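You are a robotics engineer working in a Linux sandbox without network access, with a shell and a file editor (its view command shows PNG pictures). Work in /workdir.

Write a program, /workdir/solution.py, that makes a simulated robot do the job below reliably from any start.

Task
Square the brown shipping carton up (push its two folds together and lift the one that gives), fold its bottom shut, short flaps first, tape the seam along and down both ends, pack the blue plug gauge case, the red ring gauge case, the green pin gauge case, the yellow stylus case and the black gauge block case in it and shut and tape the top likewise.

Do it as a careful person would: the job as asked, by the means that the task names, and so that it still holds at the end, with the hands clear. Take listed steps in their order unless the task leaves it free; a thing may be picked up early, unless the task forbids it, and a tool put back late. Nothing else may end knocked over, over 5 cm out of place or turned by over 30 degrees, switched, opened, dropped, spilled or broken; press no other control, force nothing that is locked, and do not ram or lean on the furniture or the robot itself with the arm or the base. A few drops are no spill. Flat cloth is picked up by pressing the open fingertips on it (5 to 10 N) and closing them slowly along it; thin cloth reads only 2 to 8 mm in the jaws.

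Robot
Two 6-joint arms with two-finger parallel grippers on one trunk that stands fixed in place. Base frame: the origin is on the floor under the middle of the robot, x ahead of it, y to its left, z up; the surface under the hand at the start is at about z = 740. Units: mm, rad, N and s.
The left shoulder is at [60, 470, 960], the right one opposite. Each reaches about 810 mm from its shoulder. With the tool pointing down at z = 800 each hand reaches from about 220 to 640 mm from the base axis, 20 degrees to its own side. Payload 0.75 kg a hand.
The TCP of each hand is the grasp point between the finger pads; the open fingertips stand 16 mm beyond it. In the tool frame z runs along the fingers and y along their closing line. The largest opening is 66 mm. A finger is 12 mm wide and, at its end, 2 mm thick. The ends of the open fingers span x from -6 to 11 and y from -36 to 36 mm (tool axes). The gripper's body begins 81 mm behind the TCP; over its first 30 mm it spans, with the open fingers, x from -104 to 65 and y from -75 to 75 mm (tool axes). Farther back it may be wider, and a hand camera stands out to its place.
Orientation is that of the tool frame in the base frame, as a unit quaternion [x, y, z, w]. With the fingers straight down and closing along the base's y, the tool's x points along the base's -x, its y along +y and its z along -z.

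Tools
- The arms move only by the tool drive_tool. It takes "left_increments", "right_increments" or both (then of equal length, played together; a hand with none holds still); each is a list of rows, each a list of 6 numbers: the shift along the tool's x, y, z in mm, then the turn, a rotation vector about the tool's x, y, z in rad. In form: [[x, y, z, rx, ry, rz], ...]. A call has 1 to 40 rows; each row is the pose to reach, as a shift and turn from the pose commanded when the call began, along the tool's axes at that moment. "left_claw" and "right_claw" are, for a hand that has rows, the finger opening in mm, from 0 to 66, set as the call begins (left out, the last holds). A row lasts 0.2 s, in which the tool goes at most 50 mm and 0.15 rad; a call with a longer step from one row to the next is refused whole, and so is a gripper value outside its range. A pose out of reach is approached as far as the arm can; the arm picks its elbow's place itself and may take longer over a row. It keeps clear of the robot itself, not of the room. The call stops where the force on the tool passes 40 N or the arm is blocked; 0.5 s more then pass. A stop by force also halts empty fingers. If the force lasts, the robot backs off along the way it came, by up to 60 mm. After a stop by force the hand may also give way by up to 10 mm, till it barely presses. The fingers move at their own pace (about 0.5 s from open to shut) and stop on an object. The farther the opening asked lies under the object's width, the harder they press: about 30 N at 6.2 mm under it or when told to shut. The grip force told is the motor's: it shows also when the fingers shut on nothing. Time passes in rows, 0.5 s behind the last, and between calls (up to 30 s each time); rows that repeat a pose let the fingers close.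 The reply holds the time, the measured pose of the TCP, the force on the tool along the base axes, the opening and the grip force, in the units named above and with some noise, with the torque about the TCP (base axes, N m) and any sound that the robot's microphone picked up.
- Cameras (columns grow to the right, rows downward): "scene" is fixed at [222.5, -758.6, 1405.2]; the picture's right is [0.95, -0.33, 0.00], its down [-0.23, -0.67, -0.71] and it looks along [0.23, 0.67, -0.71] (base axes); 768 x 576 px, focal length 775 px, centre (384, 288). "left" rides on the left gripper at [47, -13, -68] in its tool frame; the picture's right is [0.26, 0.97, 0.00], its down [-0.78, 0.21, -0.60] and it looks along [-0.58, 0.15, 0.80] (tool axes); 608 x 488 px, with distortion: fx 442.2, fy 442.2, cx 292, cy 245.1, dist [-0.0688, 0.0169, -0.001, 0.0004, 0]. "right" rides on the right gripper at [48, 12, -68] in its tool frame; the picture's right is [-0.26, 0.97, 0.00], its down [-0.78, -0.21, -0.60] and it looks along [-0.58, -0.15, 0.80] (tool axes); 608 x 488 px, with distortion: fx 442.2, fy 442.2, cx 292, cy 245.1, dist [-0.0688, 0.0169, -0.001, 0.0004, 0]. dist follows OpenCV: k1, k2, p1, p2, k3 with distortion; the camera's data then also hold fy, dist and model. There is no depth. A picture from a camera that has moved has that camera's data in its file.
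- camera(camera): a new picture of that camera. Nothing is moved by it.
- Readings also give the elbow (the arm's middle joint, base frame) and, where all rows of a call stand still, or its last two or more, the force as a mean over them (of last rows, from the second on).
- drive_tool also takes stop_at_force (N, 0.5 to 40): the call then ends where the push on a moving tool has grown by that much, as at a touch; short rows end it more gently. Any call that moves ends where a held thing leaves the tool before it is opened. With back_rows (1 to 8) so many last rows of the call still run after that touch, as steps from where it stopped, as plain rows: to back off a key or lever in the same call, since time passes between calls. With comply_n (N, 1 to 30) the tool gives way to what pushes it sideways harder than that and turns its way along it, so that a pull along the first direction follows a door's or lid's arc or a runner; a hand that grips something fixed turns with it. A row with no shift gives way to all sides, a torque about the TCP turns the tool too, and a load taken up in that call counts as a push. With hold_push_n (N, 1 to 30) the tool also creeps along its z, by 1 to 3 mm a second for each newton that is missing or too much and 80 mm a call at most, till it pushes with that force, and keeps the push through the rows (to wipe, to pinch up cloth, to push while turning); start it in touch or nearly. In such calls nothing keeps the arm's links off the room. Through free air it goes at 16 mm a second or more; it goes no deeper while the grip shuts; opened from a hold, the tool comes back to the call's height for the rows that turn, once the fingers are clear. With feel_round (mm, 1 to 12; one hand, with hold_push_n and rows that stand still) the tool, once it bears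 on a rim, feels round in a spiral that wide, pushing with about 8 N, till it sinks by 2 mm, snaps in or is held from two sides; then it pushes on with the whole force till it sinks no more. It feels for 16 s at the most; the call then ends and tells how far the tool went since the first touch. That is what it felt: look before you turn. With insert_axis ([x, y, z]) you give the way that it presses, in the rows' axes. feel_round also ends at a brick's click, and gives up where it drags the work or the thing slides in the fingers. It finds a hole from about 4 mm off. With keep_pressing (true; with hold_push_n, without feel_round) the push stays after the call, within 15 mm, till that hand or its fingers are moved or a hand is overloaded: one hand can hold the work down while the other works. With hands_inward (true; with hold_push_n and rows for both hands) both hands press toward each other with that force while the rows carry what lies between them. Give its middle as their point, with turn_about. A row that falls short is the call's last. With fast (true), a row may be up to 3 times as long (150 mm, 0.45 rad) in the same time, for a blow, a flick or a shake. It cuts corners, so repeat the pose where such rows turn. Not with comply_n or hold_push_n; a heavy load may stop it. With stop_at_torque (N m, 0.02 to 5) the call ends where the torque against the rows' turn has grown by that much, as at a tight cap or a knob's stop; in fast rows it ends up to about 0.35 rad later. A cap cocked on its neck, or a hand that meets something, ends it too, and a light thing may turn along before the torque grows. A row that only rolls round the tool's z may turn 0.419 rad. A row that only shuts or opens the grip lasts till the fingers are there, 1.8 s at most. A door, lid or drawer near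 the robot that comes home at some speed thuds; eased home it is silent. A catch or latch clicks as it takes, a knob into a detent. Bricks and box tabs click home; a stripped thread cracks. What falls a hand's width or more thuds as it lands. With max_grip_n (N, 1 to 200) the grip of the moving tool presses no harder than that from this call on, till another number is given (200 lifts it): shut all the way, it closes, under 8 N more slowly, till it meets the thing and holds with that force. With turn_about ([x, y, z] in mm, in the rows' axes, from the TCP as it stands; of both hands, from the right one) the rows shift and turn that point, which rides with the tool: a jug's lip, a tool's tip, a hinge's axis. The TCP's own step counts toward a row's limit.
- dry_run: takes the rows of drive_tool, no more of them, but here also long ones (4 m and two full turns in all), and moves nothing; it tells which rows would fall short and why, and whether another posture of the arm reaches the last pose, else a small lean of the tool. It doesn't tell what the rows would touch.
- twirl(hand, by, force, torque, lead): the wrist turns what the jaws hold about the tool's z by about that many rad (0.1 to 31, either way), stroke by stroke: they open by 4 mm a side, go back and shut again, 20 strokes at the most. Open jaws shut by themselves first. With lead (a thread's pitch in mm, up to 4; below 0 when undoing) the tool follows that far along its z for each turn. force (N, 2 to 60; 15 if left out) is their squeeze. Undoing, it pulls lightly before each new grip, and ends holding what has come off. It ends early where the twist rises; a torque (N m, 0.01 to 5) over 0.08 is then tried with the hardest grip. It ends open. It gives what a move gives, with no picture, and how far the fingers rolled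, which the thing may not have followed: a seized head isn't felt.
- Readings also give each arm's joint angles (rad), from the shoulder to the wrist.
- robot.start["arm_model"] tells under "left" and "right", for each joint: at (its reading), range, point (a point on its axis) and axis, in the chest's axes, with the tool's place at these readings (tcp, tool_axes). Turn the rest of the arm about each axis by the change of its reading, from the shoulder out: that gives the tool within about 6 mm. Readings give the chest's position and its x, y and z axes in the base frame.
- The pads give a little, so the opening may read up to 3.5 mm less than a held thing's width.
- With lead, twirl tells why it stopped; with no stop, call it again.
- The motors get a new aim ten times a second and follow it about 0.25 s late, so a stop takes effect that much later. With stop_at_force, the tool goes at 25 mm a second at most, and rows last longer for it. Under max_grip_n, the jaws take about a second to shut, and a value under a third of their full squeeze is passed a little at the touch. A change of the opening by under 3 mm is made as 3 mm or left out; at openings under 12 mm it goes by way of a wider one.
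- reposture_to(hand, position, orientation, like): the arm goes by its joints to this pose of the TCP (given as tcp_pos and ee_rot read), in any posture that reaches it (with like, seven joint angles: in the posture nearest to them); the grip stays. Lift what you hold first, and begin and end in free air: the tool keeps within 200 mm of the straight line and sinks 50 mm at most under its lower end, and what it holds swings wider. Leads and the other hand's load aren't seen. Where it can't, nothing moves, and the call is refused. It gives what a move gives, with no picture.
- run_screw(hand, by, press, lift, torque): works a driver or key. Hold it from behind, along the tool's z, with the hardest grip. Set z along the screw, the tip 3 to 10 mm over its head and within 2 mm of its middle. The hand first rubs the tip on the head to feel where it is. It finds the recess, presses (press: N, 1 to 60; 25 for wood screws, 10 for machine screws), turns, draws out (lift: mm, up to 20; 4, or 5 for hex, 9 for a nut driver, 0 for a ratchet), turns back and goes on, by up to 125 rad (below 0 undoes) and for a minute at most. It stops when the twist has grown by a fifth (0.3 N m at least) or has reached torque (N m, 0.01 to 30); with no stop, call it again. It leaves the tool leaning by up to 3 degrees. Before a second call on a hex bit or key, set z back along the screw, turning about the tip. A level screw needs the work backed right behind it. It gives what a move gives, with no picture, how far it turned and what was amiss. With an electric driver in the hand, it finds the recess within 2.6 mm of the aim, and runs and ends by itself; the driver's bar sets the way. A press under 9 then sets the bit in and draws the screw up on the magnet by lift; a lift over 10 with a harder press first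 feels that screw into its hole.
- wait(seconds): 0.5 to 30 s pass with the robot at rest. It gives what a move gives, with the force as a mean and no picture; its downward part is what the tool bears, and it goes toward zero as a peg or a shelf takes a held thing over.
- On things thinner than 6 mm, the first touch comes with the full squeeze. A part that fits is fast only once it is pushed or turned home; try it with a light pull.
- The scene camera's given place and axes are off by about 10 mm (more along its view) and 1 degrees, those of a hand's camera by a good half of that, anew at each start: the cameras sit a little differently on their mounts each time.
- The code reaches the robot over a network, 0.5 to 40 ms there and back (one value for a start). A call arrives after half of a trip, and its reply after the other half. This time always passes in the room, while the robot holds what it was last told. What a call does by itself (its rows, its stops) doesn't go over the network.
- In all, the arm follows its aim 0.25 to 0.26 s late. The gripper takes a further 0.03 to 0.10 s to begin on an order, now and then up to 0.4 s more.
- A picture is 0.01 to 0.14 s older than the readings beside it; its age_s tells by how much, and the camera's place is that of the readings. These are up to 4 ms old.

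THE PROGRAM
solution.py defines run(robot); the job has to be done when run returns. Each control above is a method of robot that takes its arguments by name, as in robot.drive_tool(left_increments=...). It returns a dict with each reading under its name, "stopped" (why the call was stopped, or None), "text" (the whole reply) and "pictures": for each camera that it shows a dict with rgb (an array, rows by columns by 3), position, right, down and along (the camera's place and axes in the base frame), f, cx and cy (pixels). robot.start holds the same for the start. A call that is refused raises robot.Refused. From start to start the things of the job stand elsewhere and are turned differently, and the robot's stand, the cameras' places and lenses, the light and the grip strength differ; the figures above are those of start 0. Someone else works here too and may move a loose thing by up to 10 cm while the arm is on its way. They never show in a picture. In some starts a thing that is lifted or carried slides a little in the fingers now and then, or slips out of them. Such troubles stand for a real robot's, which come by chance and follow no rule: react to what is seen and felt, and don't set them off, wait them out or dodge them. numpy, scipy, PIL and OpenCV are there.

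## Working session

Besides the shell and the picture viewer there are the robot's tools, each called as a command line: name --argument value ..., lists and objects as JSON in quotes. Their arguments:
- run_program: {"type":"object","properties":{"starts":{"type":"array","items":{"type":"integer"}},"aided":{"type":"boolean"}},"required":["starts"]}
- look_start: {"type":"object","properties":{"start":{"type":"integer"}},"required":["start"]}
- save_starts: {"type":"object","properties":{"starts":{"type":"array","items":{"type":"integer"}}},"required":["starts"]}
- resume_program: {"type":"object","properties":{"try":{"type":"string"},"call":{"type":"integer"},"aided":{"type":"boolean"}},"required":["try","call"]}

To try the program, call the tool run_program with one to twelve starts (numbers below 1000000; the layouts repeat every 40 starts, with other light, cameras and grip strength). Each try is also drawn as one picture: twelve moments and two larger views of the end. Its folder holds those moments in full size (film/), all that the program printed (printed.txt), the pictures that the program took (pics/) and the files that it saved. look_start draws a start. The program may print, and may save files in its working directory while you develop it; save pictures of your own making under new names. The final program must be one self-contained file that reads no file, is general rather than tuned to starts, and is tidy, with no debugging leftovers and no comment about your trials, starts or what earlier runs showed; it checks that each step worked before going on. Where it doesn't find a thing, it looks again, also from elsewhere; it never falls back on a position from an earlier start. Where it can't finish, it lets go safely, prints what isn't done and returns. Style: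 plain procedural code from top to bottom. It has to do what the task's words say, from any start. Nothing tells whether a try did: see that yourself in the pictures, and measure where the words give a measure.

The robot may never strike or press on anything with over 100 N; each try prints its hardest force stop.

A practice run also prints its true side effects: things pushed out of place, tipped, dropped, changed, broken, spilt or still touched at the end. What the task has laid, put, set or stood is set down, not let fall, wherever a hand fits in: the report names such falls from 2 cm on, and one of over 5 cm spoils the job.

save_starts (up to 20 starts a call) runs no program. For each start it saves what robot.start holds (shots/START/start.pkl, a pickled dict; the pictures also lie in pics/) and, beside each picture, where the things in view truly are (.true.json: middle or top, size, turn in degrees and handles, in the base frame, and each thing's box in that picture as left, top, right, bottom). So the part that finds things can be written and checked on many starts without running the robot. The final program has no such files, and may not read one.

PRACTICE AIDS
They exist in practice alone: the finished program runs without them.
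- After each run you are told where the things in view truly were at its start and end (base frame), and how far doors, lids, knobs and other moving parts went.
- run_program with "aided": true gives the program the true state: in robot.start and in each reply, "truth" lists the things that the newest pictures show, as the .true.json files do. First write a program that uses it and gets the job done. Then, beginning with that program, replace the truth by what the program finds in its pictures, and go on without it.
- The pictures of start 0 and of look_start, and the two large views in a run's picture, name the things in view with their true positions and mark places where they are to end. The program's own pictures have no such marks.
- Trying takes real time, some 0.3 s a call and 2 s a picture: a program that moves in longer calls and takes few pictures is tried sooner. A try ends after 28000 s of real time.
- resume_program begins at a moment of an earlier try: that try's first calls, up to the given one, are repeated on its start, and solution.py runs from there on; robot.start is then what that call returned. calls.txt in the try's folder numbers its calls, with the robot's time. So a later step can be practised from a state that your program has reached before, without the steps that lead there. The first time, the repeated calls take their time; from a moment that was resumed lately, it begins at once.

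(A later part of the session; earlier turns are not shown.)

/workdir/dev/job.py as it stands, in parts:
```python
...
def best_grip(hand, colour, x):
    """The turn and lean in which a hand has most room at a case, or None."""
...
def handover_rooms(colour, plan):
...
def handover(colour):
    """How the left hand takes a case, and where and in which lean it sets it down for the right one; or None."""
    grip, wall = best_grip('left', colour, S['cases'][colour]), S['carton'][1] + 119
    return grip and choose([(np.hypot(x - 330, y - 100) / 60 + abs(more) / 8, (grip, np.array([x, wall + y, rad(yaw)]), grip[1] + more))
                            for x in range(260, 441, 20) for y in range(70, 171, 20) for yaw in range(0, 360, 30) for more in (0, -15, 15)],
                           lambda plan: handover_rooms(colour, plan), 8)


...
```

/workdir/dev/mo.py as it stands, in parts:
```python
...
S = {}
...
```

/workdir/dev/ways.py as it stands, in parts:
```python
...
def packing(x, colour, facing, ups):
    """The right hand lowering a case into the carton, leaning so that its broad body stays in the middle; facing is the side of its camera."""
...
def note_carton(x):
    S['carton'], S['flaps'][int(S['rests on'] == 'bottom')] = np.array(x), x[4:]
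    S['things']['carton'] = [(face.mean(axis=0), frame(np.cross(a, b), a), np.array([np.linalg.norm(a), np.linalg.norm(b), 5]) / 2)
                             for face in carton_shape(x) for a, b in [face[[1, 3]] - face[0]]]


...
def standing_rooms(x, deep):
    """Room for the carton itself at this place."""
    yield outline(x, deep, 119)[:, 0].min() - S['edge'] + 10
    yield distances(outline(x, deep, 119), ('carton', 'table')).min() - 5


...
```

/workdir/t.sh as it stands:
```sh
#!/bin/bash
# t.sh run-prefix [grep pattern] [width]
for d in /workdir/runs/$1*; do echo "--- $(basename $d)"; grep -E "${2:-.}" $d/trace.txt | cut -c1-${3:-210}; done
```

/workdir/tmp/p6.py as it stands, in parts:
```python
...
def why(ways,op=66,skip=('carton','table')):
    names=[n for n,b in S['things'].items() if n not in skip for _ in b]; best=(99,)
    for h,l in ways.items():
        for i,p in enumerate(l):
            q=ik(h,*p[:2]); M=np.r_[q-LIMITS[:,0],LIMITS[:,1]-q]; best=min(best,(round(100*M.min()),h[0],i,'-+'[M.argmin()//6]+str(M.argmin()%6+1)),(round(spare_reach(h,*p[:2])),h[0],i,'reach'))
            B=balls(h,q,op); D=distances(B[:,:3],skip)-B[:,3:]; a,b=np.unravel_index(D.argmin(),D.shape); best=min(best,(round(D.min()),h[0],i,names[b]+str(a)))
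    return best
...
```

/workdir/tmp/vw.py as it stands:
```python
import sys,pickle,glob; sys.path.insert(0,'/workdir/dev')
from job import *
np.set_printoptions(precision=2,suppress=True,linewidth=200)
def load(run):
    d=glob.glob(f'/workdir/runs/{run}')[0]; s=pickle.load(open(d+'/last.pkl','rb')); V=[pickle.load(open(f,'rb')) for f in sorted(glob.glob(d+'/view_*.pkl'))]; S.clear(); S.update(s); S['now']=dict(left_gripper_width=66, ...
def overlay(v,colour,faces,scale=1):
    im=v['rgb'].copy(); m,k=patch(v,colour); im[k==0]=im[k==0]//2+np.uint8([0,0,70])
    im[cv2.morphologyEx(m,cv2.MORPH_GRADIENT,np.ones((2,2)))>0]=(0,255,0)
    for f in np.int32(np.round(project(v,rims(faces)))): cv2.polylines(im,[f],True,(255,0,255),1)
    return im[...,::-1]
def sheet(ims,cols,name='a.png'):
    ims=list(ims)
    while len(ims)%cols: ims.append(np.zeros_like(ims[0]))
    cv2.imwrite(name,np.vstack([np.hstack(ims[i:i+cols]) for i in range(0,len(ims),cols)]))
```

```bash
cd /workdir; for d in runs/067*; do echo "-- $(basename $d)"; grep -E '^#[0-9]+ (fold_short|fold_long)' $d/trace.txt | awk '/fold_short/{s++; if(s%4==1||s%4==2||s%4==0)print} /fold_long/{l++; if(l%4==2)print}' | sed 's/ fold_//; s/ w6[56]//g; s/ w0//g; s/t-\?0,-\?90//' | cut -c1-175; done
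```

```text
-- 067_start118
#100short l[408 -29 876] e[0 -3 6] F[7 -12 2] r[410 -273 873] e[0 4 4] F[0 2 5]   | LBF=145 LW=86 RBF=145 M[386 -151 871] y-1  
#101short l[407 -28 878] e[-2 -2 8] F[2 -5 0] r[409 -277 869] e[-1 1 0] F[-1 2 3]   | LBF=144 LW=86 RBF=152 M[385 -150 871] y-1  
#103short l[407 -31 1015] e[-1 0 -2] F[-1 1 -4] r[410 -273 1015] e[0 0 -1] F[0 1 -4]   | LBF=94 LW=88 RBF=96 M[385 -150 871] y-1  
#112long l[366 -101 927] e[1 -1 3] F[0 0 12] r[409 -101 926] e[1 1 2] F[2 1 12]   | BBF=90 FBF=90 LBF=90 LW=88 RBF=92 M[385 -154 871] y-5  
-- 067_start202
#101short l[394 -27 876] e[1 -4 6] F[6 -10 1] r[390 -270 872] e[0 3 3] F[0 2 5]   | LBF=144 LW=87 RBF=146 M[367 -147 871] y-2  
#102short l[391 -24 877] e[-1 -2 7] F[2 -6 0] r[388 -273 869] e[-1 0 -1] F[-1 2 4]   | LBF=145 LW=87 RBF=152 M[366 -146 871] y-2  
#104short l[392 -27 1014] e[-1 0 -3] F[0 0 -4] r[389 -269 1015] e[0 0 -2] F[1 1 -3]   | LBF=97 LW=88 RBF=98 M[367 -146 871] y-3  
#113long l[351 -97 927] e[2 -1 3] F[0 0 13] r[394 -99 926] e[2 0 2] F[1 1 14]   | BBF=90 FBF=90 LBF=90 LW=88 RBF=92 M[366 -150 871] y-7  
-- 067_start247
#100short l[419 -57 878] e[1 -4 8] F[4 -8 1] r[425 -301 871] e[0 4 2] F[0 3 5]   | LBF=140 LW=91 RBF=148 M[404 -183 871] y-1  
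#101short l[418 -57 882] e[-1 -4 12] F[1 -4 0] r[423 -303 868] e[-2 2 -2] F[-1 1 3]   | LBF=134 LW=91 RBF=154 M[403 -181 871] y-1  
#103short l[417 -57 1018] e[-2 0 1] F[7 -11 3] r[425 -300 1014] e[0 0 -3] F[0 0 -4]   | LBF=82 LW=90 RBF=94 M[403 -182 871] y-2  
#112long l[362 -132 917] e[-12 -4 -6] F[-5 0 9] r[420 -133 916] e[2 -4 -8] F[4 0 5]   | BBF=43 FBF=-15 FTF=-4 LBF=96 LW=88 RBF=94 M[446 -201 872] y-12  
-- 067_start307
-- 067_start333
#118short l[413 -43 878] e[0 -4 7] F[7 -12 2] r[408 -288 871] e[0 3 2] F[0 2 6]   | LBF=143 LW=90 RBF=150 M[372 -167 871] y0  
#119short l[411 -42 879] e[-2 -3 9] F[2 -6 -1] r[407 -290 868] e[-1 1 -1] F[0 1 3]   | LBF=142 LW=90 RBF=156 M[371 -166 871] y1  
#121short l[412 -43 1017] e[0 1 0] F[-1 2 -4] r[407 -286 1015] e[-1 0 -2] F[0 1 -4]   | LBF=87 LW=90 RBF=95 M[371 -167 871] y1  
#130long l[361 -116 926] e[3 0 3] F[0 0 13] r[403 -115 927] e[2 1 3] F[2 0 15]   | BBF=90 FBF=90 LBF=91 LW=88 RBF=95 M[366 -169 871] y-4  
-- 067_start385
#122short l[408 -44 877] e[0 -4 7] F[8 -12 3] r[404 -289 871] e[0 2 1] F[-1 3 5]   | LBF=142 LW=90 RBF=149 M[381 -166 871] y-0  
#123short l[407 -43 879] e[-1 -3 9] F[2 -4 0] r[403 -291 867] e[-1 1 -2] F[0 1 3]   | LBF=140 LW=90 RBF=154 M[381 -165 871] y-0  
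#125short l[407 -45 1015] e[-1 -1 -2] F[-1 0 -4] r[403 -287 1015] e[0 0 -1] F[0 1 -3]   | LBF=86 LW=89 RBF=94 M[381 -167 871] y-0  
#134long l[359 -115 927] e[1 0 4] F[0 0 11] r[402 -115 927] e[1 0 3] F[3 0 14]   | BBF=90 FBF=90 LBF=91 LW=88 RBF=93 M[379 -169 871] y-3  
-- 067_start400
#100short l[408 -41 877] e[0 -4 7] F[8 -13 2] r[405 -286 872] e[0 2 2] F[0 2 6]   | LBF=145 LW=91 RBF=149 M[391 -158 871] y-0  
#101short l[406 -40 879] e[-1 -3 9] F[2 -6 0] r[403 -289 868] e[-2 0 -2] F[-2 1 3]   | LBF=143 LW=91 RBF=155 M[390 -157 871] y-0  
#103short l[409 -41 1013] e[1 1 -4] F[-1 1 -4] r[405 -284 1014] e[0 1 -2] F[1 1 -4]   | LBF=87 LW=90 RBF=94 M[390 -158 871] y-0  
#112long l[364 -114 927] e[2 -1 4] F[0 0 12] r[405 -114 926] e[0 1 3] F[3 0 13]   | BBF=90 FBF=90 LBF=91 LW=88 RBF=94 M[387 -158 871] y-4  
-- 067_start451
#91short l[407 -38 874] e[0 -3 4] F[8 -13 2] r[408 -282 872] e[0 4 3] F[2 2 6]   | LBF=147 LW=89 RBF=148 M[386 -161 871] y-1  
#92short l[406 -37 877] e[-2 -2 7] F[3 -5 -1] r[407 -285 868] e[-1 1 -1] F[1 2 4]   | LBF=145 LW=89 RBF=154 M[385 -161 871] y-1  
#94short l[408 -38 1014] e[0 1 -3] F[-1 0 -4] r[408 -281 1013] e[0 1 -3] F[1 0 -3]   | LBF=89 LW=89 RBF=94 M[385 -162 871] y-1  
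#103long l[366 -110 927] e[2 0 3] F[1 0 12] r[408 -111 926] e[1 0 3] F[2 0 12]   | BBF=90 FBF=90 LBF=91 LW=88 RBF=94 M[382 -164 871] y-5  
#340short l[406 -45 797] e[2 -4 6] F[4 -10 1] r[402 -288 796] e[3 5 5] F[3 4 4]   | BBF=90 FBF=90 FTF=-15 LBF=90 LTF=146 LW=88 RBF=90 RTF=144 M[382 -169 792] y-1  
#341short l[404 -43 797] e[0 -1 5] F[1 -4 -1] r[401 -292 793] e[2 1 2] F[0 1 3]   | BBF=90 FBF=90 FTF=-15 LBF=90 LTF=148 LW=88 RBF=90 RTF=150 M[382 -169 792] y-2  
#343short l[404 -47 935] e[0 -1 -3] F[-1 0 -4] r[402 -288 938] e[3 0 1] F[0 0 -3]   | BTF=-12 FTF=-15 LBF=90 LTF=90 LW=88 RBF=90 RTF=92 M[382 -169 792] y-2  
#352long l[364 -121 848] e[3 -2 3] F[0 1 9] r[405 -117 848] e[1 2 3] F[2 2 10]   | BBF=90 BTF=90 FBF=90 FTF=90 LBF=90 LTF=90 LW=88 RTF=92 M[382 -169 792] y-2  
```

```bash
cd /workdir; ./t.sh 067_start451 . 200 | sed -n '/step 20/,$p' | sed 's/| .*//' | head -40; ./t.sh 067 ' lay |\. [0-9]+ gun ' 100 | awk '/---/{n=0} {if(n++<5)print}' | tr '\n' ' ' | sed 's/---/\n/g; s/  */ /g'; cat tmp/p6.py | head -40
```

```text
=== step 20 slide_gun call 425 t=1142 real 2430
   . 427 gun [390 -544 -14] [87 94] [388 -546 769] y-14
#429 approach<slide r[403 -535 803] e[0 2 -1] F[1 -1 4] w0   
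#430 slide<slide_gun r[400 -535 795] e[-2 3 -1] F[-1 0 20] w0   
#431 slide<slide_gun r[401 -488 793] e[-2 5 -3] F[5 -2 1] w0   
#432 slide<slide_gun r[403 -490 854] e[0 3 -2] F[-1 0 -5] w0   
   . 434 gun [391 -538 -16] [94 100] [388 -540 769] y-17
#436 approach<slide r[402 -531 804] e[0 1 0] F[1 1 3] w0   
#437 slide<slide_gun r[400 -531 795] e[-2 1 -1] F[-2 1 12] w0   
#438 slide<slide_gun r[401 -488 794] e[-2 4 -2] F[5 -1 2] w0   
#439 slide<slide_gun r[404 -489 854] e[1 3 -2] F[1 1 -5] w0   
   . 441 gun [389 -527 -22] [90 93] [386 -529 769] y-23
#443 approach<slide r[401 -522 803] e[0 1 -1] F[2 1 3] w0   
#444 slide<slide_gun r[399 -522 795] e[-2 1 -1] F[0 0 19] w0   
#445 slide<slide_gun r[403 -486 795] e[0 6 -1] F[2 0 2] w0   
#446 slide<slide_gun r[404 -489 853] e[1 3 -3] F[-1 1 -4] w0   
   . 448 gun [389 -524 -23] [91 94] [386 -525 769] y-23
#450 approach<slide r[402 -519 803] e[0 0 -1] F[1 0 2] w0   
#451 slide<slide_gun r[400 -519 795] e[-2 1 -1] F[-1 1 19] w0   
#452 slide<slide_gun r[403 -491 795] e[0 2 -1] F[3 -4 12] w0   
#453 slide<slide_gun r[404 -490 854] e[1 3 -2] F[-1 0 -5] w0   
  !!  Trouble('the tape gun does not slide') ['slide_gun:166']
#455 draw_back<recover r[404 -490 854] e[0 0 0] F[0 -1 0] w12   
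#456 draw_back<recover r[404 -489 1051] e[0 1 -2] F[0 -1 -4] w12   
#458 draw_back<recover l[367 70 989] e[0 0 0] F[0 -2 1] w66   
#459 draw_back<recover l[350 85 1183] e[-1 -1 -1] F[-3 3 -4] w66   
   . 465 locate bottom [383 -169] [-2 94 90 90 90 90] q0.78 
   . 465 seam 0.012238822 10.0 0.86
   . 467 gun [388 -512 -29] [86 91] [386 -512 769] y-30
#469 approach<slide r[401 -509 804] e[-1 0 0] F[2 -1 3] w0   
#470 slide<slide_gun r[399 -509 795] e[-3 0 -1] F[0 0 17] w0   
#471 slide<slide_gun r[401 -494 795] e[-2 -2 -1] F[0 -6 13] w0   
#472 slide<slide_gun r[402 -493 854] e[-1 0 -2] F[0 -1 -4] w0   
   . 474 gun [390 -496 -29] [87 95] [388 -498 769] y-29
=== step 21 finish call 474 t=1223 real 2529
=== end call 476 t=1231 real 2540

 067_start118 . 47 gun [471 -461 0] [67 93] . 47 lay [0 -45] 18 12.42 . 49 gun [435 -472 0] [88 90] [434 -470 769] y0 . 56 gun [440 -513 3] [90 96] [438 -514 769] y2 
 067_start202 . 47 gun [496 -376 0] [68 94] . 47 lay [0 -45] 30 12.65 . 49 gun [459 -379 -10] [89 93] [456 -378 769] y-10 . 56 gun [461 -422 -11] [88 93] [457 -422 769] y-11 
 067_start247 . 47 gun [532 -540 0] [72 96] . 47 lay [0 -45] 30 7.41 . 49 gun [496 -547 -3] [84 93] [497 -550 769] y-4 . 56 gun [497 -595 0] [90 92] [498 -600 769] y-1 
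 067_start307 . 47 gun [386 -328 0] [68 92] . 47 lay [45 -45] 30 15.81 . 49 gun [350 -333 -9] [86 97] [345 -332 769] y-9 . 56 gun [397 -374 -7] [89 92] [392 -374 769] y-8 
 067_start333 . 47 gun [591 -563 0] [72 97] . 47 lay [-60 -45] 30 12.29 . 49 gun [556 -575 5] [87 100] [541 -576 769] y4 . 56 gun [498 -619 5] [91 94] [484 -621 769] y4 
 067_start385 . 47 gun [418 -527 0] [70 95] . 47 lay [15 -45] 18 15.54 . 49 gun [381 -528 -14] [87 93] [377 -527 769] y-14 . 56 gun [399 -573 -14] [86 95] [394 -574 769] y-14 
 067_start400 . 47 gun [437 -502 0] [70 94] . 47 lay [0 -45] 30 24.21 . 49 gun [406 -518 12] [90 98] [415 -511 769] y13 . 56 gun [408 -563 15] [93 94] [418 -558 769] y15 
 067_start451 . 47 gun [427 -498 0] [70 94] . 47 lay [0 -45] 18 12.42 . 49 gun [390 -499 -14] [89 97] [388 -499 769] y-14 . 56 gun [395 -542 -12] [90 93] [392 -544 769] y-12 from mock import *
from p2 import why
def why(ways,op=66,skip=('carton','table')):
    names=[n for n,b in S['things'].items() if n not in skip for _ in b]; best=(99,)
    for h,l in ways.items():
        for i,p in enumerate(l):
            q=ik(h,*p[:2]); M=np.r_[q-LIMITS[:,0],LIMITS[:,1]-q]; best=min(best,(round(100*M.min()),h[0],i,'-+'[M.argmin()//6]+str(M.argmin()%6+1)),(round(spare_reach(h,*p[:2])),h[0],i,'reach'))
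            B=balls(h,q,op); D=distances(B[:,:3],skip)-B[:,3:]; a,b=np.unravel_index(D.argmin(),D.shape); best=min(best,(round(D.min()),h[0],i,names[b]+str(a)))
    return best
def parts(x,height):
    second=height==HEIGHTS['bottom']; centre, axes = level(x, height)
    hand = balls('right', ik('right', *gun_lifting(S['gun place'], [0])['right'][0]), 66)
    o=dict(edge=(round(outline(x, 84, 119)[:, 0].min() - S['edge']),),tape=min(why(p,22,('carton','table','gun')) for p in taping(x,height,True)),short=why(short_folding(x, height, [155, 100, 50, 0])),
      long=why(long_folding(x, height, [95, 50, 0, -40]), 0),hold0=why(holding(x, height, False, [0, 60])),hold1=why(holding(x, height, True, [0, 30]), 0),
      foot=(round(distances(outline(x, 84, 119), ('carton', 'table')).min() - 10),),roll=why(rolling(x, x, second, [90 * second], off=12), 40),
      gun=(round((np.linalg.norm(np.maximum(np.abs((hand[:, :3] - centre) @ axes)[:, :2] - [84, 119], 0), axis=1) - hand[:, 3])[:-4].min()),))
    return {k:v for k,v in o.items() if v[0]<8}
if __name__=='__main__':
  for s in map(int,sys.argv[1:]):
    x=world(s); print(s,'flat',x[:2].round(),round(np.degrees(x[2])),'tray',S['tray'][:2].round(),round(np.degrees(S['tray'][2])),'gun',S['gun place'][:2].round(),round(np.degrees(S['gun place'][2])),'edge',round(S['edge']))
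    note_gun(S['gun place']-45*Y)
    opts=[np.array([385+dx,dy-165,rad(t)]) for dx in range(-60,76,15) for dy in range(-105,76,15) for t in (-16,-8,0,8,16)]
    def sc(x,floor=[-99]):
        m=99
        for r in closing_rooms(x,HEIGHTS['bottom']):
            m=min(m,r)
            if m<floor[0]: break
        floor[0]=max(floor[0],m); return m
    b=max(opts,key=sc); print('   ',b[:2],round(np.degrees(b[2])),parts(b,HEIGHTS['bottom']))
```

```bash
cd /workdir/tmp; cat mock.py | head -90; cat > m1.py <<'E'
from vw import *
from p6 import why
V=load('067_start202')
s=pickle.load(open(glob.glob('/workdir/runs/067_start202/at_*_10.pkl')[0],'rb')); S.update(s)
x=S['carton'].copy(); print(x,S['gun place'],S['gun home'],S['tray'],S['cases'],S['edge'])
for dx in (0,30):
  for dy in range(0,-181,-30):
    to=x+np.r_[dx,dy,np.zeros(6)]; note_carton(x)
    a=min(standing_rooms(to,84)); b=min(why(packing(to,c,1-2*(c=='green'),[0,200]),40) for c in CASES); note_carton(to)
    g=best_grip('right','blue',S['cases']['blue']); h=handover('blue')
    print(dx,dy,round(a),b,g,best_grip('left','blue',S['cases']['blue']),h and round(min(handover_rooms('blue',h))))
E
python3 m1.py
```

```text
"""kinematic dry run of the whole job over the saved layouts"""
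from world import *
import mo,job,see,inspect,time,traceback
from job import *
LOG=[]
def stack(): return [f.function for f in inspect.stack(0)]
class Mock:
    start={}
    class Refused(Exception): pass
    def __init__(s): s.t=0
    def rep(s):
        o={}
        for h in HANDS:
            p,R=goal(h); o[h+'_tcp_pos']=p; o[h+'_ee_rot']=Rotation.from_matrix(R).as_quat(); o[h+'_joint angles']=[0]*7
        return dict(o,stopped=None,heard='snap' if any(f.function=='listen' and f.frame.f_locals['speed']==15 for f in inspect.stack(0)) else 'rip '*9,time_s=s.t)
    def drive_tool(s,**k):
        o=s.rep(); s.t+=0.5+0.2*max(len(k.get(h+'_increments',[])) for h in HANDS)
        for h in HANDS:
            if h+'_claw' in k:
                w=k[h+'_claw']
                if w==0:
                    fs=stack()
                    if 'travel' not in fs: w=22 if 'take_gun' in fs else 45 if 'take_case' in fs else 3
                    if w==45: w=CASES[[f.frame.f_locals['colour'] for f in inspect.stack(0) if f.function=='take_case'][0]][1]
                o[h+'_gripper_width']=w
        return o
    def wait(s,seconds): s.t+=seconds; return s.rep()
    def reposture_to(s,**k): return s.rep()
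def run(s,seed=0,verbose=False,noise=1):
    x=world(s,seed); rb=S['robot']=Mock(); rng=np.random.default_rng(seed+s); LOG.clear()
    S.update({'gun home':S['gun place'].copy(),'dbg':(0,0)}); note_carton(x)
    for h,sg in zip(HANDS,(1,-1)):
        S[h].update(q=np.array(SURVEY[h][-1]),slip=np.zeros(6),trim=np.zeros(6),push=np.zeros(3),offset=rng.normal(size=6)*0.012*noise,
           lens=(np.array([47.4,-12.5*sg,-67.7]),np.array([[.256*sg,-.776,-.577],[.967,.205*sg,.153*sg],[0,-.597,.803]])))
        S[h]['sent']=command(h,S[h]['q'],np.zeros(3))
    mo.joints=lambda h:S[h]['q']
    S['now'].update(rb.rep())
    def snap(h): p,R=pose(h); return dict(eye=p+R@S[h]['lens'][0],axes=R@S[h]['lens'][1],hand=h)
    job.snap=snap
    def fit(views,colour,shape,guess,spread,*a):
        if shape is held_shape: return np.array([26+rng.uniform(-4,5)*noise,253,0,0]),1.
        if shape is carton_shape:
            fs=stack(); d=0 if 'lay_out' in fs else noise*np.r_[rng.normal(size=2)*3,rng.normal()*0.03,np.zeros(5)]
            return S['carton']+d,1.-0.3*(S['rests on']!=REST[0])
        return guess,1.
    job.fit=fit; job.on_seam=lambda v,x:x; job.tape_tint=lambda v,x:np.ones(18)
    REST=['side']; nc=note_carton
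    def note(x): REST[0]=S['rests on']; nc(x)
    job.note_carton=note
    job.find=lambda views,colour,shape,*a: S['gun place'] if shape is gun_shape else S['cases'][colour]
    f=lambda v: '['+' '.join('%d'%round(a) for a in v)+']' if isinstance(v,(np.ndarray,tuple)) else '%.0f'%v if isinstance(v,float) else str(v)
    job.dbg=lambda *a: LOG.append(' '.join(map(f,a))) if a and a[0] in('place','relay','plan','lay','aside') else None
    job.dbg_carton=lambda *a:None; job.truly=lambda *a:''; job.true_gun=lambda:''; job.ints=f
    t0=time.time(); res='ok'
    for i,(step,*a) in enumerate(job.STEPS[1:],1):
        t1=rb.t
        try: step(*a)
        except Trouble as e:
            res=f'FAIL {i} {step.__name__}{a} {e} '+str([f'{f.name}:{f.lineno}' for f in traceback.extract_tb(e.__traceback__)[1:] if f.filename.endswith('job.py') and f.name!='check']); break
        if verbose: print(i,step.__name__,round(rb.t-t1),round(time.time()-t0))
    return f'{s} {res} T{rb.t:.0f} cpu{time.time()-t0:.0f}'
if __name__=='__main__':
    for s in sys.argv[1:]:
        print(run(int(s),verbose=len(sys.argv)==2),'|','; '.join(LOG),flush=True)
[ 337.29 -137.6     0.22    1.58   -0.24    0.01   -0.21    0.  ] [ 495.14 -422.71   -0.19] [ 495.65 -376.24   -0.18] [414.   252.18   0.  ] {'blue': array([352.97, 207.17,   0.01]), 'red': array([332.41, 293.16,  -0.01]), 'green': array([494.56, 296.5 ,   0.03]), 'yellow': array([480.35, 208.5 ,   0.01]), 'black': array([414.3 , 294.92,  -1.55])} 276.0
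0 0 -36 (35, 'r', 1, '+5') None (0, 0) 6
0 -30 -36 (38, 'r', 1, '+5') None (0, 0) 10
0 -60 -36 (36, 'r', 0, '-5') None (0, 0) 10
0 -90 -36 (31, 'r', 0, '-5') None (0, 0) 10
0 -120 -36 (25, 'r', 0, '-5') None (0, 0) 10
0 -150 -36 (20, 'r', 0, '-5') None (0, 0) 10
0 -180 -36 (15, 'r', 0, '-5') None (0, 0) 10
30 0 -6 (29, 'r', 1, '+5') None (0, 0) 8
30 -30 -6 (34, 'r', 1, '+5') None (0, 0) 9
30 -60 -6 (38, 'r', 1, '+5') None (0, 0) 10
30 -90 -6 (33, 'r', 0, '-5') None (0, 0) 10
30 -120 -6 (28, 'r', 0, '-5') None (0, 0) 10
30 -150 -11 (23, 'r', 0, '-5') None (0, 0) 10
30 -180 -13 (18, 'r', 0, '-5') None (0, 0) 10
```

```bash
cd /workdir; ./t.sh 067_start202 . 220 | sed -n '/step 8/,/step 10/p' | awk '!/locate/ || !s[$2]++' | sed 's/ w40//g; s/quarter_turn<turn_over/qt/; s/[LRBF]BF=9[0-9] //g' | cut -c1-190
```

```text
=== step 8 turn_over call 185 t=519 real 1178
   . 189 locate flaps [376 -140] [-5 87 90 90 90 90] q0.90 | LW=89 M[374 -138 871] y-5 t0,90
   . 189 seam 0.013890085 10.0 4.58
   . 189 place [370 -105 0] 12.0
#192 approach<quarter_turn l[428 -12 886] e[0 0 -1] F[-3 1 3] r[406 -276 886] e[0 0 0] F[-4 0 4]   | LW=89 M[374 -138 871] y-5 t0,90 
#193 qt l[428 -23 886] e[1 1 0] F[-7 5 4] r[407 -264 886] e[0 0 0] F[-4 0 4]   | LW=89 M[374 -138 871] y-5 t-0,90 
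#194 qt l[429 -24 886] e[2 1 0] F[-6 17 4] r[409 -263 886] e[2 -1 0] F[-3 -13 3]   | LW=89 M[375 -139 871] y-4 t-0,90 
#195 qt l[317 15 872] e[2 1 -3] F[0 11 2] r[316 -226 873] e[1 -2 -1] F[2 -13 1]   | LW=89 M[328 -105 830] y-0 t-1,0 
#196 qt l[316 15 867] e[1 1 3] F[-5 20 8] r[315 -225 865] e[0 -2 2] F[-4 -18 9]   | LW=89 M[328 -104 824] y-0 t0,0 
#197 qt l[314 28 863] e[-2 0 -2] F[4 -4 -5] r[315 -238 865] e[0 0 0] F[3 1 -1]   | LW=89 M[327 -104 824] y-0 t0,0 
#198 qt l[315 34 931] e[-1 0 -3] F[3 -3 -4] r[314 -244 933] e[-1 0 -1] F[3 1 -4]   | LW=89 M[327 -104 824] y-0 t0,0 
   . 202 locate side [329 -103] [0 89 89 90 90 90] q0.97 | LW=89 M[327 -104 824] y-0 t0,0
   . 202 place [385 -120 0] 12.22
#205 approach<quarter_turn l[374 30 869] e[1 0 0] F[-2 2 2] r[370 -236 868] e[-1 0 0] F[2 0 2]   | LW=89 M[327 -104 824] y-0 t0,0 
#206 qt l[373 18 868] e[0 0 0] F[-5 4 3] r[370 -225 867] e[-1 -1 -1] F[-4 -2 3]   | LW=89 M[327 -103 824] y-0 t0,0 
#207 qt l[374 17 868] e[1 1 -1] F[-5 15 4] r[372 -224 867] e[1 -2 -1] F[-3 -13 3]   | LW=89 M[329 -103 824] y0 t-0,0 
#208 qt l[342 1 843] e[2 2 -2] F[2 8 1] r[340 -240 844] e[-1 -1 0] F[1 -8 3]   | LW=89 M[382 -120 801] y-1 t-1,-90 
#209 qt l[342 0 836] e[2 1 2] F[-4 18 6] r[340 -241 834] e[0 -2 0] F[-6 -14 8]   | LW=89 M[382 -120 793] y-1 t0,-90 
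#210 qt l[338 14 833] e[-2 1 -1] F[4 -3 -5] r[341 -253 834] e[1 0 0] F[0 1 -2]   | LW=89 M[382 -120 793] y-1 t-0,-90 
#211 qt l[340 19 902] e[-1 0 -2] F[4 -3 -4] r[340 -259 904] e[-1 0 -1] F[4 1 -4]   | LW=89 M[382 -120 793] y-1 t-0,-90 
   . 215 locate bottom [384 -126] [0 91 17 0 0 1] q0.74 | LW=89 M[382 -120 793] y-1 t-0,-90
=== step 9 spread call 215 t=583 real 1328
#218 approach<spread l[322 -90 909] e[-1 0 0] F[1 -1 3] w0 r[444 -76 908] e[-1 0 -1] F[1 0 2] w0   | LW=89 M[382 -120 793] y-1 t-0,-90 
#219 spread l[276 -88 901] e[10 2 4] F[8 -5 0] w0 r[495 -70 899] e[-7 6 3] F[-12 -4 2] w0   | BTF=-31 FTF=-31 LW=89 M[382 -116 793] y2 t0,-90 
#220 spread l[295 -91 910] e[-4 -1 1] F[-6 6 1] w0 r[471 -79 904] e[3 -3 -5] F[10 6 -2] w0   | BTF=-14 FTF=-19 LW=89 M[365 -130 803] y7 t1,-84 
#221 spread l[308 -93 986] e[-7 -3 7] F[-1 1 -3] w0 r[460 -82 970] e[8 -6 -9] F[1 0 -4] w0   | BTF=-14 FTF=-11 LW=89 M[355 -137 851] y5 t0,-77 
   . 225 locate bottom [337 -138] [12 90 -14 1 -12 0] q0.86 | BTF=-13 FTF=-11 LW=89 M[335 -137 793] y11 t0,-90
=== step 10 make_room call 225 t=612 real 1370
```

```bash
cd /workdir; ./t.sh 067_start333 . 240 | awk '/^#18[3-9]|^#19|^#20[0-9]|^#23[3-9]|^#24|heard|!!/' | grep -vE 'draw_back|measure|take_gun' | sed 's/[LRBF]BF=9[0-9] //g; s/<tape_up//; s/listen<strip/L/; s/t-\?0,90//' | cut -c1-200 | head -34
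```

```text
#188 approach<strip l[385 -87 927] e[0 -2 6] F[3 -5 18] w66   | LW=90 M[368 -167 871] y-4  roller[359 -428 919] sw24 rock1 rel[261 9 -4]
#189 strip r[376 -223 980] e[-3 -39 6] F[-2 -2 -8] w22   | LW=90 M[368 -167 871] y-4  roller[368 -231 981] sw24 rock1 rel[64 4 58]
#190 strip r[380 -180 975] e[2 4 1] F[-3 -2 -9] w22   | LW=90 M[368 -167 871] y-4  roller[372 -189 976] sw24 rock1 rel[22 6 53]
#191 L r[380 -270 916] e[7 31 2] F[0 1 6] w23  rip, rip, rip | LW=90 M[368 -167 871] y-4  roller[368 -259 933] sw25 rock-5 rel[92 6 10]
#192 L r[375 -311 906] e[2 -10 -9] F[-3 4 -6] w22  rip | LW=90 M[368 -167 871] y-4  roller[363 -324 902] sw25 rock2 rel[157 6 -22]
#193 L r[382 -274 916] e[10 2 14] F[0 -11 7] w22  rip | LW=90 M[370 -152 871] y-3  roller[371 -285 910] sw24 rock2 rel[133 8 -14]
#194 L r[397 -264 919] e[24 1 29] F[0 -16 14] w22   | LW=90 M[370 -141 871] y-3  roller[370 -274 917] sw28 rock2 rel[133 7 -7]
#195 strip r[364 -432 910] e[3 1 0] F[4 -1 1] w22  snap | LW=90 M[367 -140 871] y-3  roller[349 -441 915] sw26 rock1 rel[301 -1 -9]
#196 strip l[383 -86 969] e[-2 -1 -2] F[0 1 -3] w66   | LW=90 M[368 -141 871] y-3  roller[349 -439 913] sw26 rock1 rel[299 -1 -10]
   . 196 heard rip, rip, riprip | rip | 
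  !!  Trouble('the tape is not cut') ['tape_up:375', 'strip:354', 'check:29']
#203 lay_gun<set_down r[638 -657 770] e[1 0 5] F[10 -4 -1] w22   | LW=90 M[368 -141 871] y-3  roller[622 -663 774] sw26 rock0 rel[506 284 -149]
#204 lay_gun<set_down r[400 -645 839] e[22 1 75] F[1 -1 2] w22   | LW=90 M[368 -141 871] y-3  roller[615 -665 768] sw-59 rock1 rel[509 278 -155]
#205 lay_gun<set_down r[380 -647 766] e[1 -1 1] F[3 -1 3] w22   | LW=90 M[368 -141 871] y-3  roller[606 -667 769] sw-79 rock1 rel[511 269 -155]
#206 lay_gun<set_down r[377 -646 762] e[-1 0 -2] F[1 0 3] w50   | LW=90 M[368 -141 871] y-3  
#207 lay_gun<set_down r[377 -647 854] e[-1 -1 -1] F[0 0 -4] w50   | LW=90 M[368 -141 871] y-3  
#238 approach<strip l[385 -59 927] e[1 2 6] F[2 6 18] w66   | LW=90 M[370 -142 871] y-3  roller[356 -403 917] sw23 rock1 rel[261 2 -7]
#239 strip r[378 -202 982] e[-1 -42 8] F[-4 -2 -9] w22   | LW=90 M[370 -142 871] y-3  roller[371 -211 984] sw23 rock1 rel[68 5 61]
#240 strip r[380 -160 974] e[2 0 0] F[-4 -3 -8] w22   | LW=90 M[370 -142 871] y-3  roller[373 -169 975] sw23 rock1 rel[27 4 52]
#241 L r[378 -245 916] e[3 32 1] F[1 0 6] w23  rip, rip, rip | LW=90 M[370 -142 871] y-3  roller[368 -234 934] sw24 rock-6 rel[92 4 10]
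#242 L r[374 -286 905] e[-2 -9 -10] F[-4 3 -7] w22  rip | LW=90 M[370 -142 871] y-3  roller[364 -302 897] sw24 rock3 rel[160 4 -26]
#243 L r[381 -250 916] e[7 3 14] F[-1 -14 8] w22  rip | LTF=6 LW=90 M[371 -128 871] y-3  roller[365 -260 909] sw25 rock2 rel[133 2 -14]
#244 L r[376 -238 893] e[1 4 3] F[0 -4 -5] w22  rip, snap | LTF=6 LW=90 M[371 -128 871] y-3  roller[363 -264 882] sw24 rock6 rel[137 0 -41]
#245 strip r[366 -409 910] e[1 1 0] F[-1 -1 -2] w22   | LTF=5 LW=90 M[371 -128 871] y-3  roller[355 -434 916] sw24 rock5 rel[306 2 -8]
#246 strip l[383 -62 969] e[-1 -1 -2] F[-1 2 -4] w66   | LW=90 M[370 -132 871] y-3  roller[354 -434 914] sw25 rock5 rel[302 2 -10]
   . 246 heard rip, rip, riprip | rip | rip, snap
#247 hang_gun r[364 -411 908] e[-1 -1 -2] F[5 1 -1] w22   | LW=90 M[370 -132 871] y-3  roller[359 -436 916] sw25 rock5 rel[304 7 -8]
   . 267 heard rip, rip, rip, rip, riprip, rip, rip, rip, rip, riprip | rip, rip | snap
```

```bash
cd /workdir; for d in runs/067*; do echo "-- $(basename $d)"; grep -E '^#[0-9]+ listen' $d/trace.txt | sed -E 's/.* e(\[[^]]*\]) F(\[[^]]*\]) w[0-9]+ +([a-z, ]*)\|.*sw[0-9-]+ (rock[0-9-]+) rel(\[[^]]*\]).*/\4\5\3/' | sed 's/rock//; s/rip, /r/g; s/rip /r /' | tr '\n' ' '; echo; done
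```

```text
-- 067_start118

-- 067_start202
-6[87 -2 11]rrr  7[169 5 -36]r  6[133 1 -43]rr  6[135 4 -48]snap  -6[-60 -4 11]rrrr  -6[86 -5 11]rrrrrr  -6[119 -5 10]r  7[135 -8 -49]rr  8[140 -11 -52]snap  
-- 067_start247

-- 067_start307

-- 067_start333
-5[92 6 10]rrr  2[157 6 -22]r  2[133 8 -14]r  2[133 7 -7] -6[92 4 10]rrr  3[160 4 -26]r  2[133 2 -14]r  6[137 0 -41]rsnap  -4[-54 8 11]rrrrr  -6[87 9 11]rrrrrr  3[160 11 -29]r  7[135 4 -49]rr  7[140 5 -51]snap  
-- 067_start385
-6[88 -2 11]rrr  3[160 2 -29]r  6[133 -2 -44]rr  7[138 2 -47]snap  -6[89 -1 10]rrr  4[163 4 -31]r  6[132 0 -43]rr  7[137 4 -47]snap  -4[-53 2 11]rrrr  -6[88 7 11]rrrrrr  -1[141 10 -10]r  7[135 4 -45]rr  6[138 4 -48]snap  
-- 067_start400
-7[90 -3 11]rrr  3[161 5 -30]r  6[133 2 -44]rr  6[137 3 -49]snap  -6[-58 -7 11]rrrrr  -6[89 -7 9]rrrrrr  -4[129 -4 1]r  6[133 -5 -48]rr  7[139 -9 -53]snap  
-- 067_start451
-6[90 0 10]rrr  5[166 8 -32]r  7[133 6 -44]rr  7[138 7 -47]snap  -5[-55 2 12]rrrrr  -6[91 6 10]rrrrrr  6[167 8 -34]r  7[136 6 -47]rr  7[139 4 -51]snap  -6[91 2 10]rrr  5[166 2 -33]r  7[135 2 -47]rr  7[138 2 -50]snap  -4[-56 -4 10]rrrrr  -6[90 -3 10]rrrrr  5[165 1 -34]r  7[134 2 -48]rr  7[140 3 -52]snap  
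--
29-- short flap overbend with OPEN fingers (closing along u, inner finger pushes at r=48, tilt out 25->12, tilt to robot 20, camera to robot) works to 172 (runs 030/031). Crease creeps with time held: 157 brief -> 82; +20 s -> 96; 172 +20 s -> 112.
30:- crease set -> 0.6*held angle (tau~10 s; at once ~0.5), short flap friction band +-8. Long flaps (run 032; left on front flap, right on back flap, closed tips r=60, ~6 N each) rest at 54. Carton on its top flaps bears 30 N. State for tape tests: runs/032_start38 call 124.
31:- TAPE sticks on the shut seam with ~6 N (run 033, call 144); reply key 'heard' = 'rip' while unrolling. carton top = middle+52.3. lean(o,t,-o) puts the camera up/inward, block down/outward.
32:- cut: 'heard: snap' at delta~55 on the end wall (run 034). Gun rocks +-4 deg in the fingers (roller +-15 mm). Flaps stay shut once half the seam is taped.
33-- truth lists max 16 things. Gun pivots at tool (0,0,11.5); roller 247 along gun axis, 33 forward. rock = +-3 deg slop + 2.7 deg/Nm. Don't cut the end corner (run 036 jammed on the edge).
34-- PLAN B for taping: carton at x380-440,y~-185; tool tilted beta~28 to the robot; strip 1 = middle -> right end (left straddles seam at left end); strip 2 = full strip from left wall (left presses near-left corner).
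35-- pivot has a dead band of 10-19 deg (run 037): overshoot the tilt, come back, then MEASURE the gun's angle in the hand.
--
37-- START TAB works at lam=14, 6 N, roller 40 below edge (run 043; tail adds ~20 mm); left hold: closed tips at (u70,w-60), o=unit(u-w), lean 58, x=o rolled +25, 16 N. Rock joint has friction ~0.3 Nm. End corner: swing round with rock=-6 assumed, get 20 below edge, THEN rotate tool about the pivot to +7.5 and press. Reach at lam14: beta22 -> yc<=-140/-175/-220 for xc=380/430/480; beta30 -> -115/-145/-185. Straddle drag slips (20 of 50 mm).
38:- gun put-back (run 044) ends OK but nose slid & 22 N at gamma 15-45: rotate the tool WITH the gun for the first 30-40 deg. No tape sticks on table.
39-- FRICTION: finger edges toward tool +-x (pitch>=30) are slippery (mu~0); the tip's end (<=15 deg) and the finger's back edge (closing line in the plane of the lean, 45 deg) grip (run 051).
40-- (run 053) reliable friction only with the tool within 15 deg of the wall normal (pad end), even at 3 N; at 30-45 deg it slips below 10-20 N. Plan: quarter turns with open fingers (40), rigid roll.
41-- 180 TURN works (run 054/055): two quarter turns, both hands open 40 on the short walls, pitch 11, 8 N, rigid roll (camera to robot -> camera down, offset 12 deg for q6), top rolls toward the robot.
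--
45-- (16:45) dev/{mo,see,ways,job}.py = the program; ./z.sh LAST [run call] writes the dev stub; ./t.sh RUN prints traces. Steps 0-3 verified (run 062; resume 062_start38 86 / 062_start2 87 = stand_up).
46:- (17:20) run 064 (resume 062_start38 86) got to the first packed case. Checkpoints 064_start38: 141 = tape strip 2, 191 spread, 201 pack blue. Strip 2 snapped at the middle (lateral offset 13 mm?). tmp/mock.py = kinematic dry run of the whole job over layouts (python3 mock.py $(seq 0 39)).
47:- TAPE is station based (3+12+3 patches of ~19 mm, drawn centred); sticks while the roller is within 12 mm of the seam, snaps ~60 mm after it stops sticking; may run over old tape. Whole strip drifts +6 in w under press, half strip -4. The gun creeps ~7 mm out of the fingers per strip (bad from the 3rd on).
```

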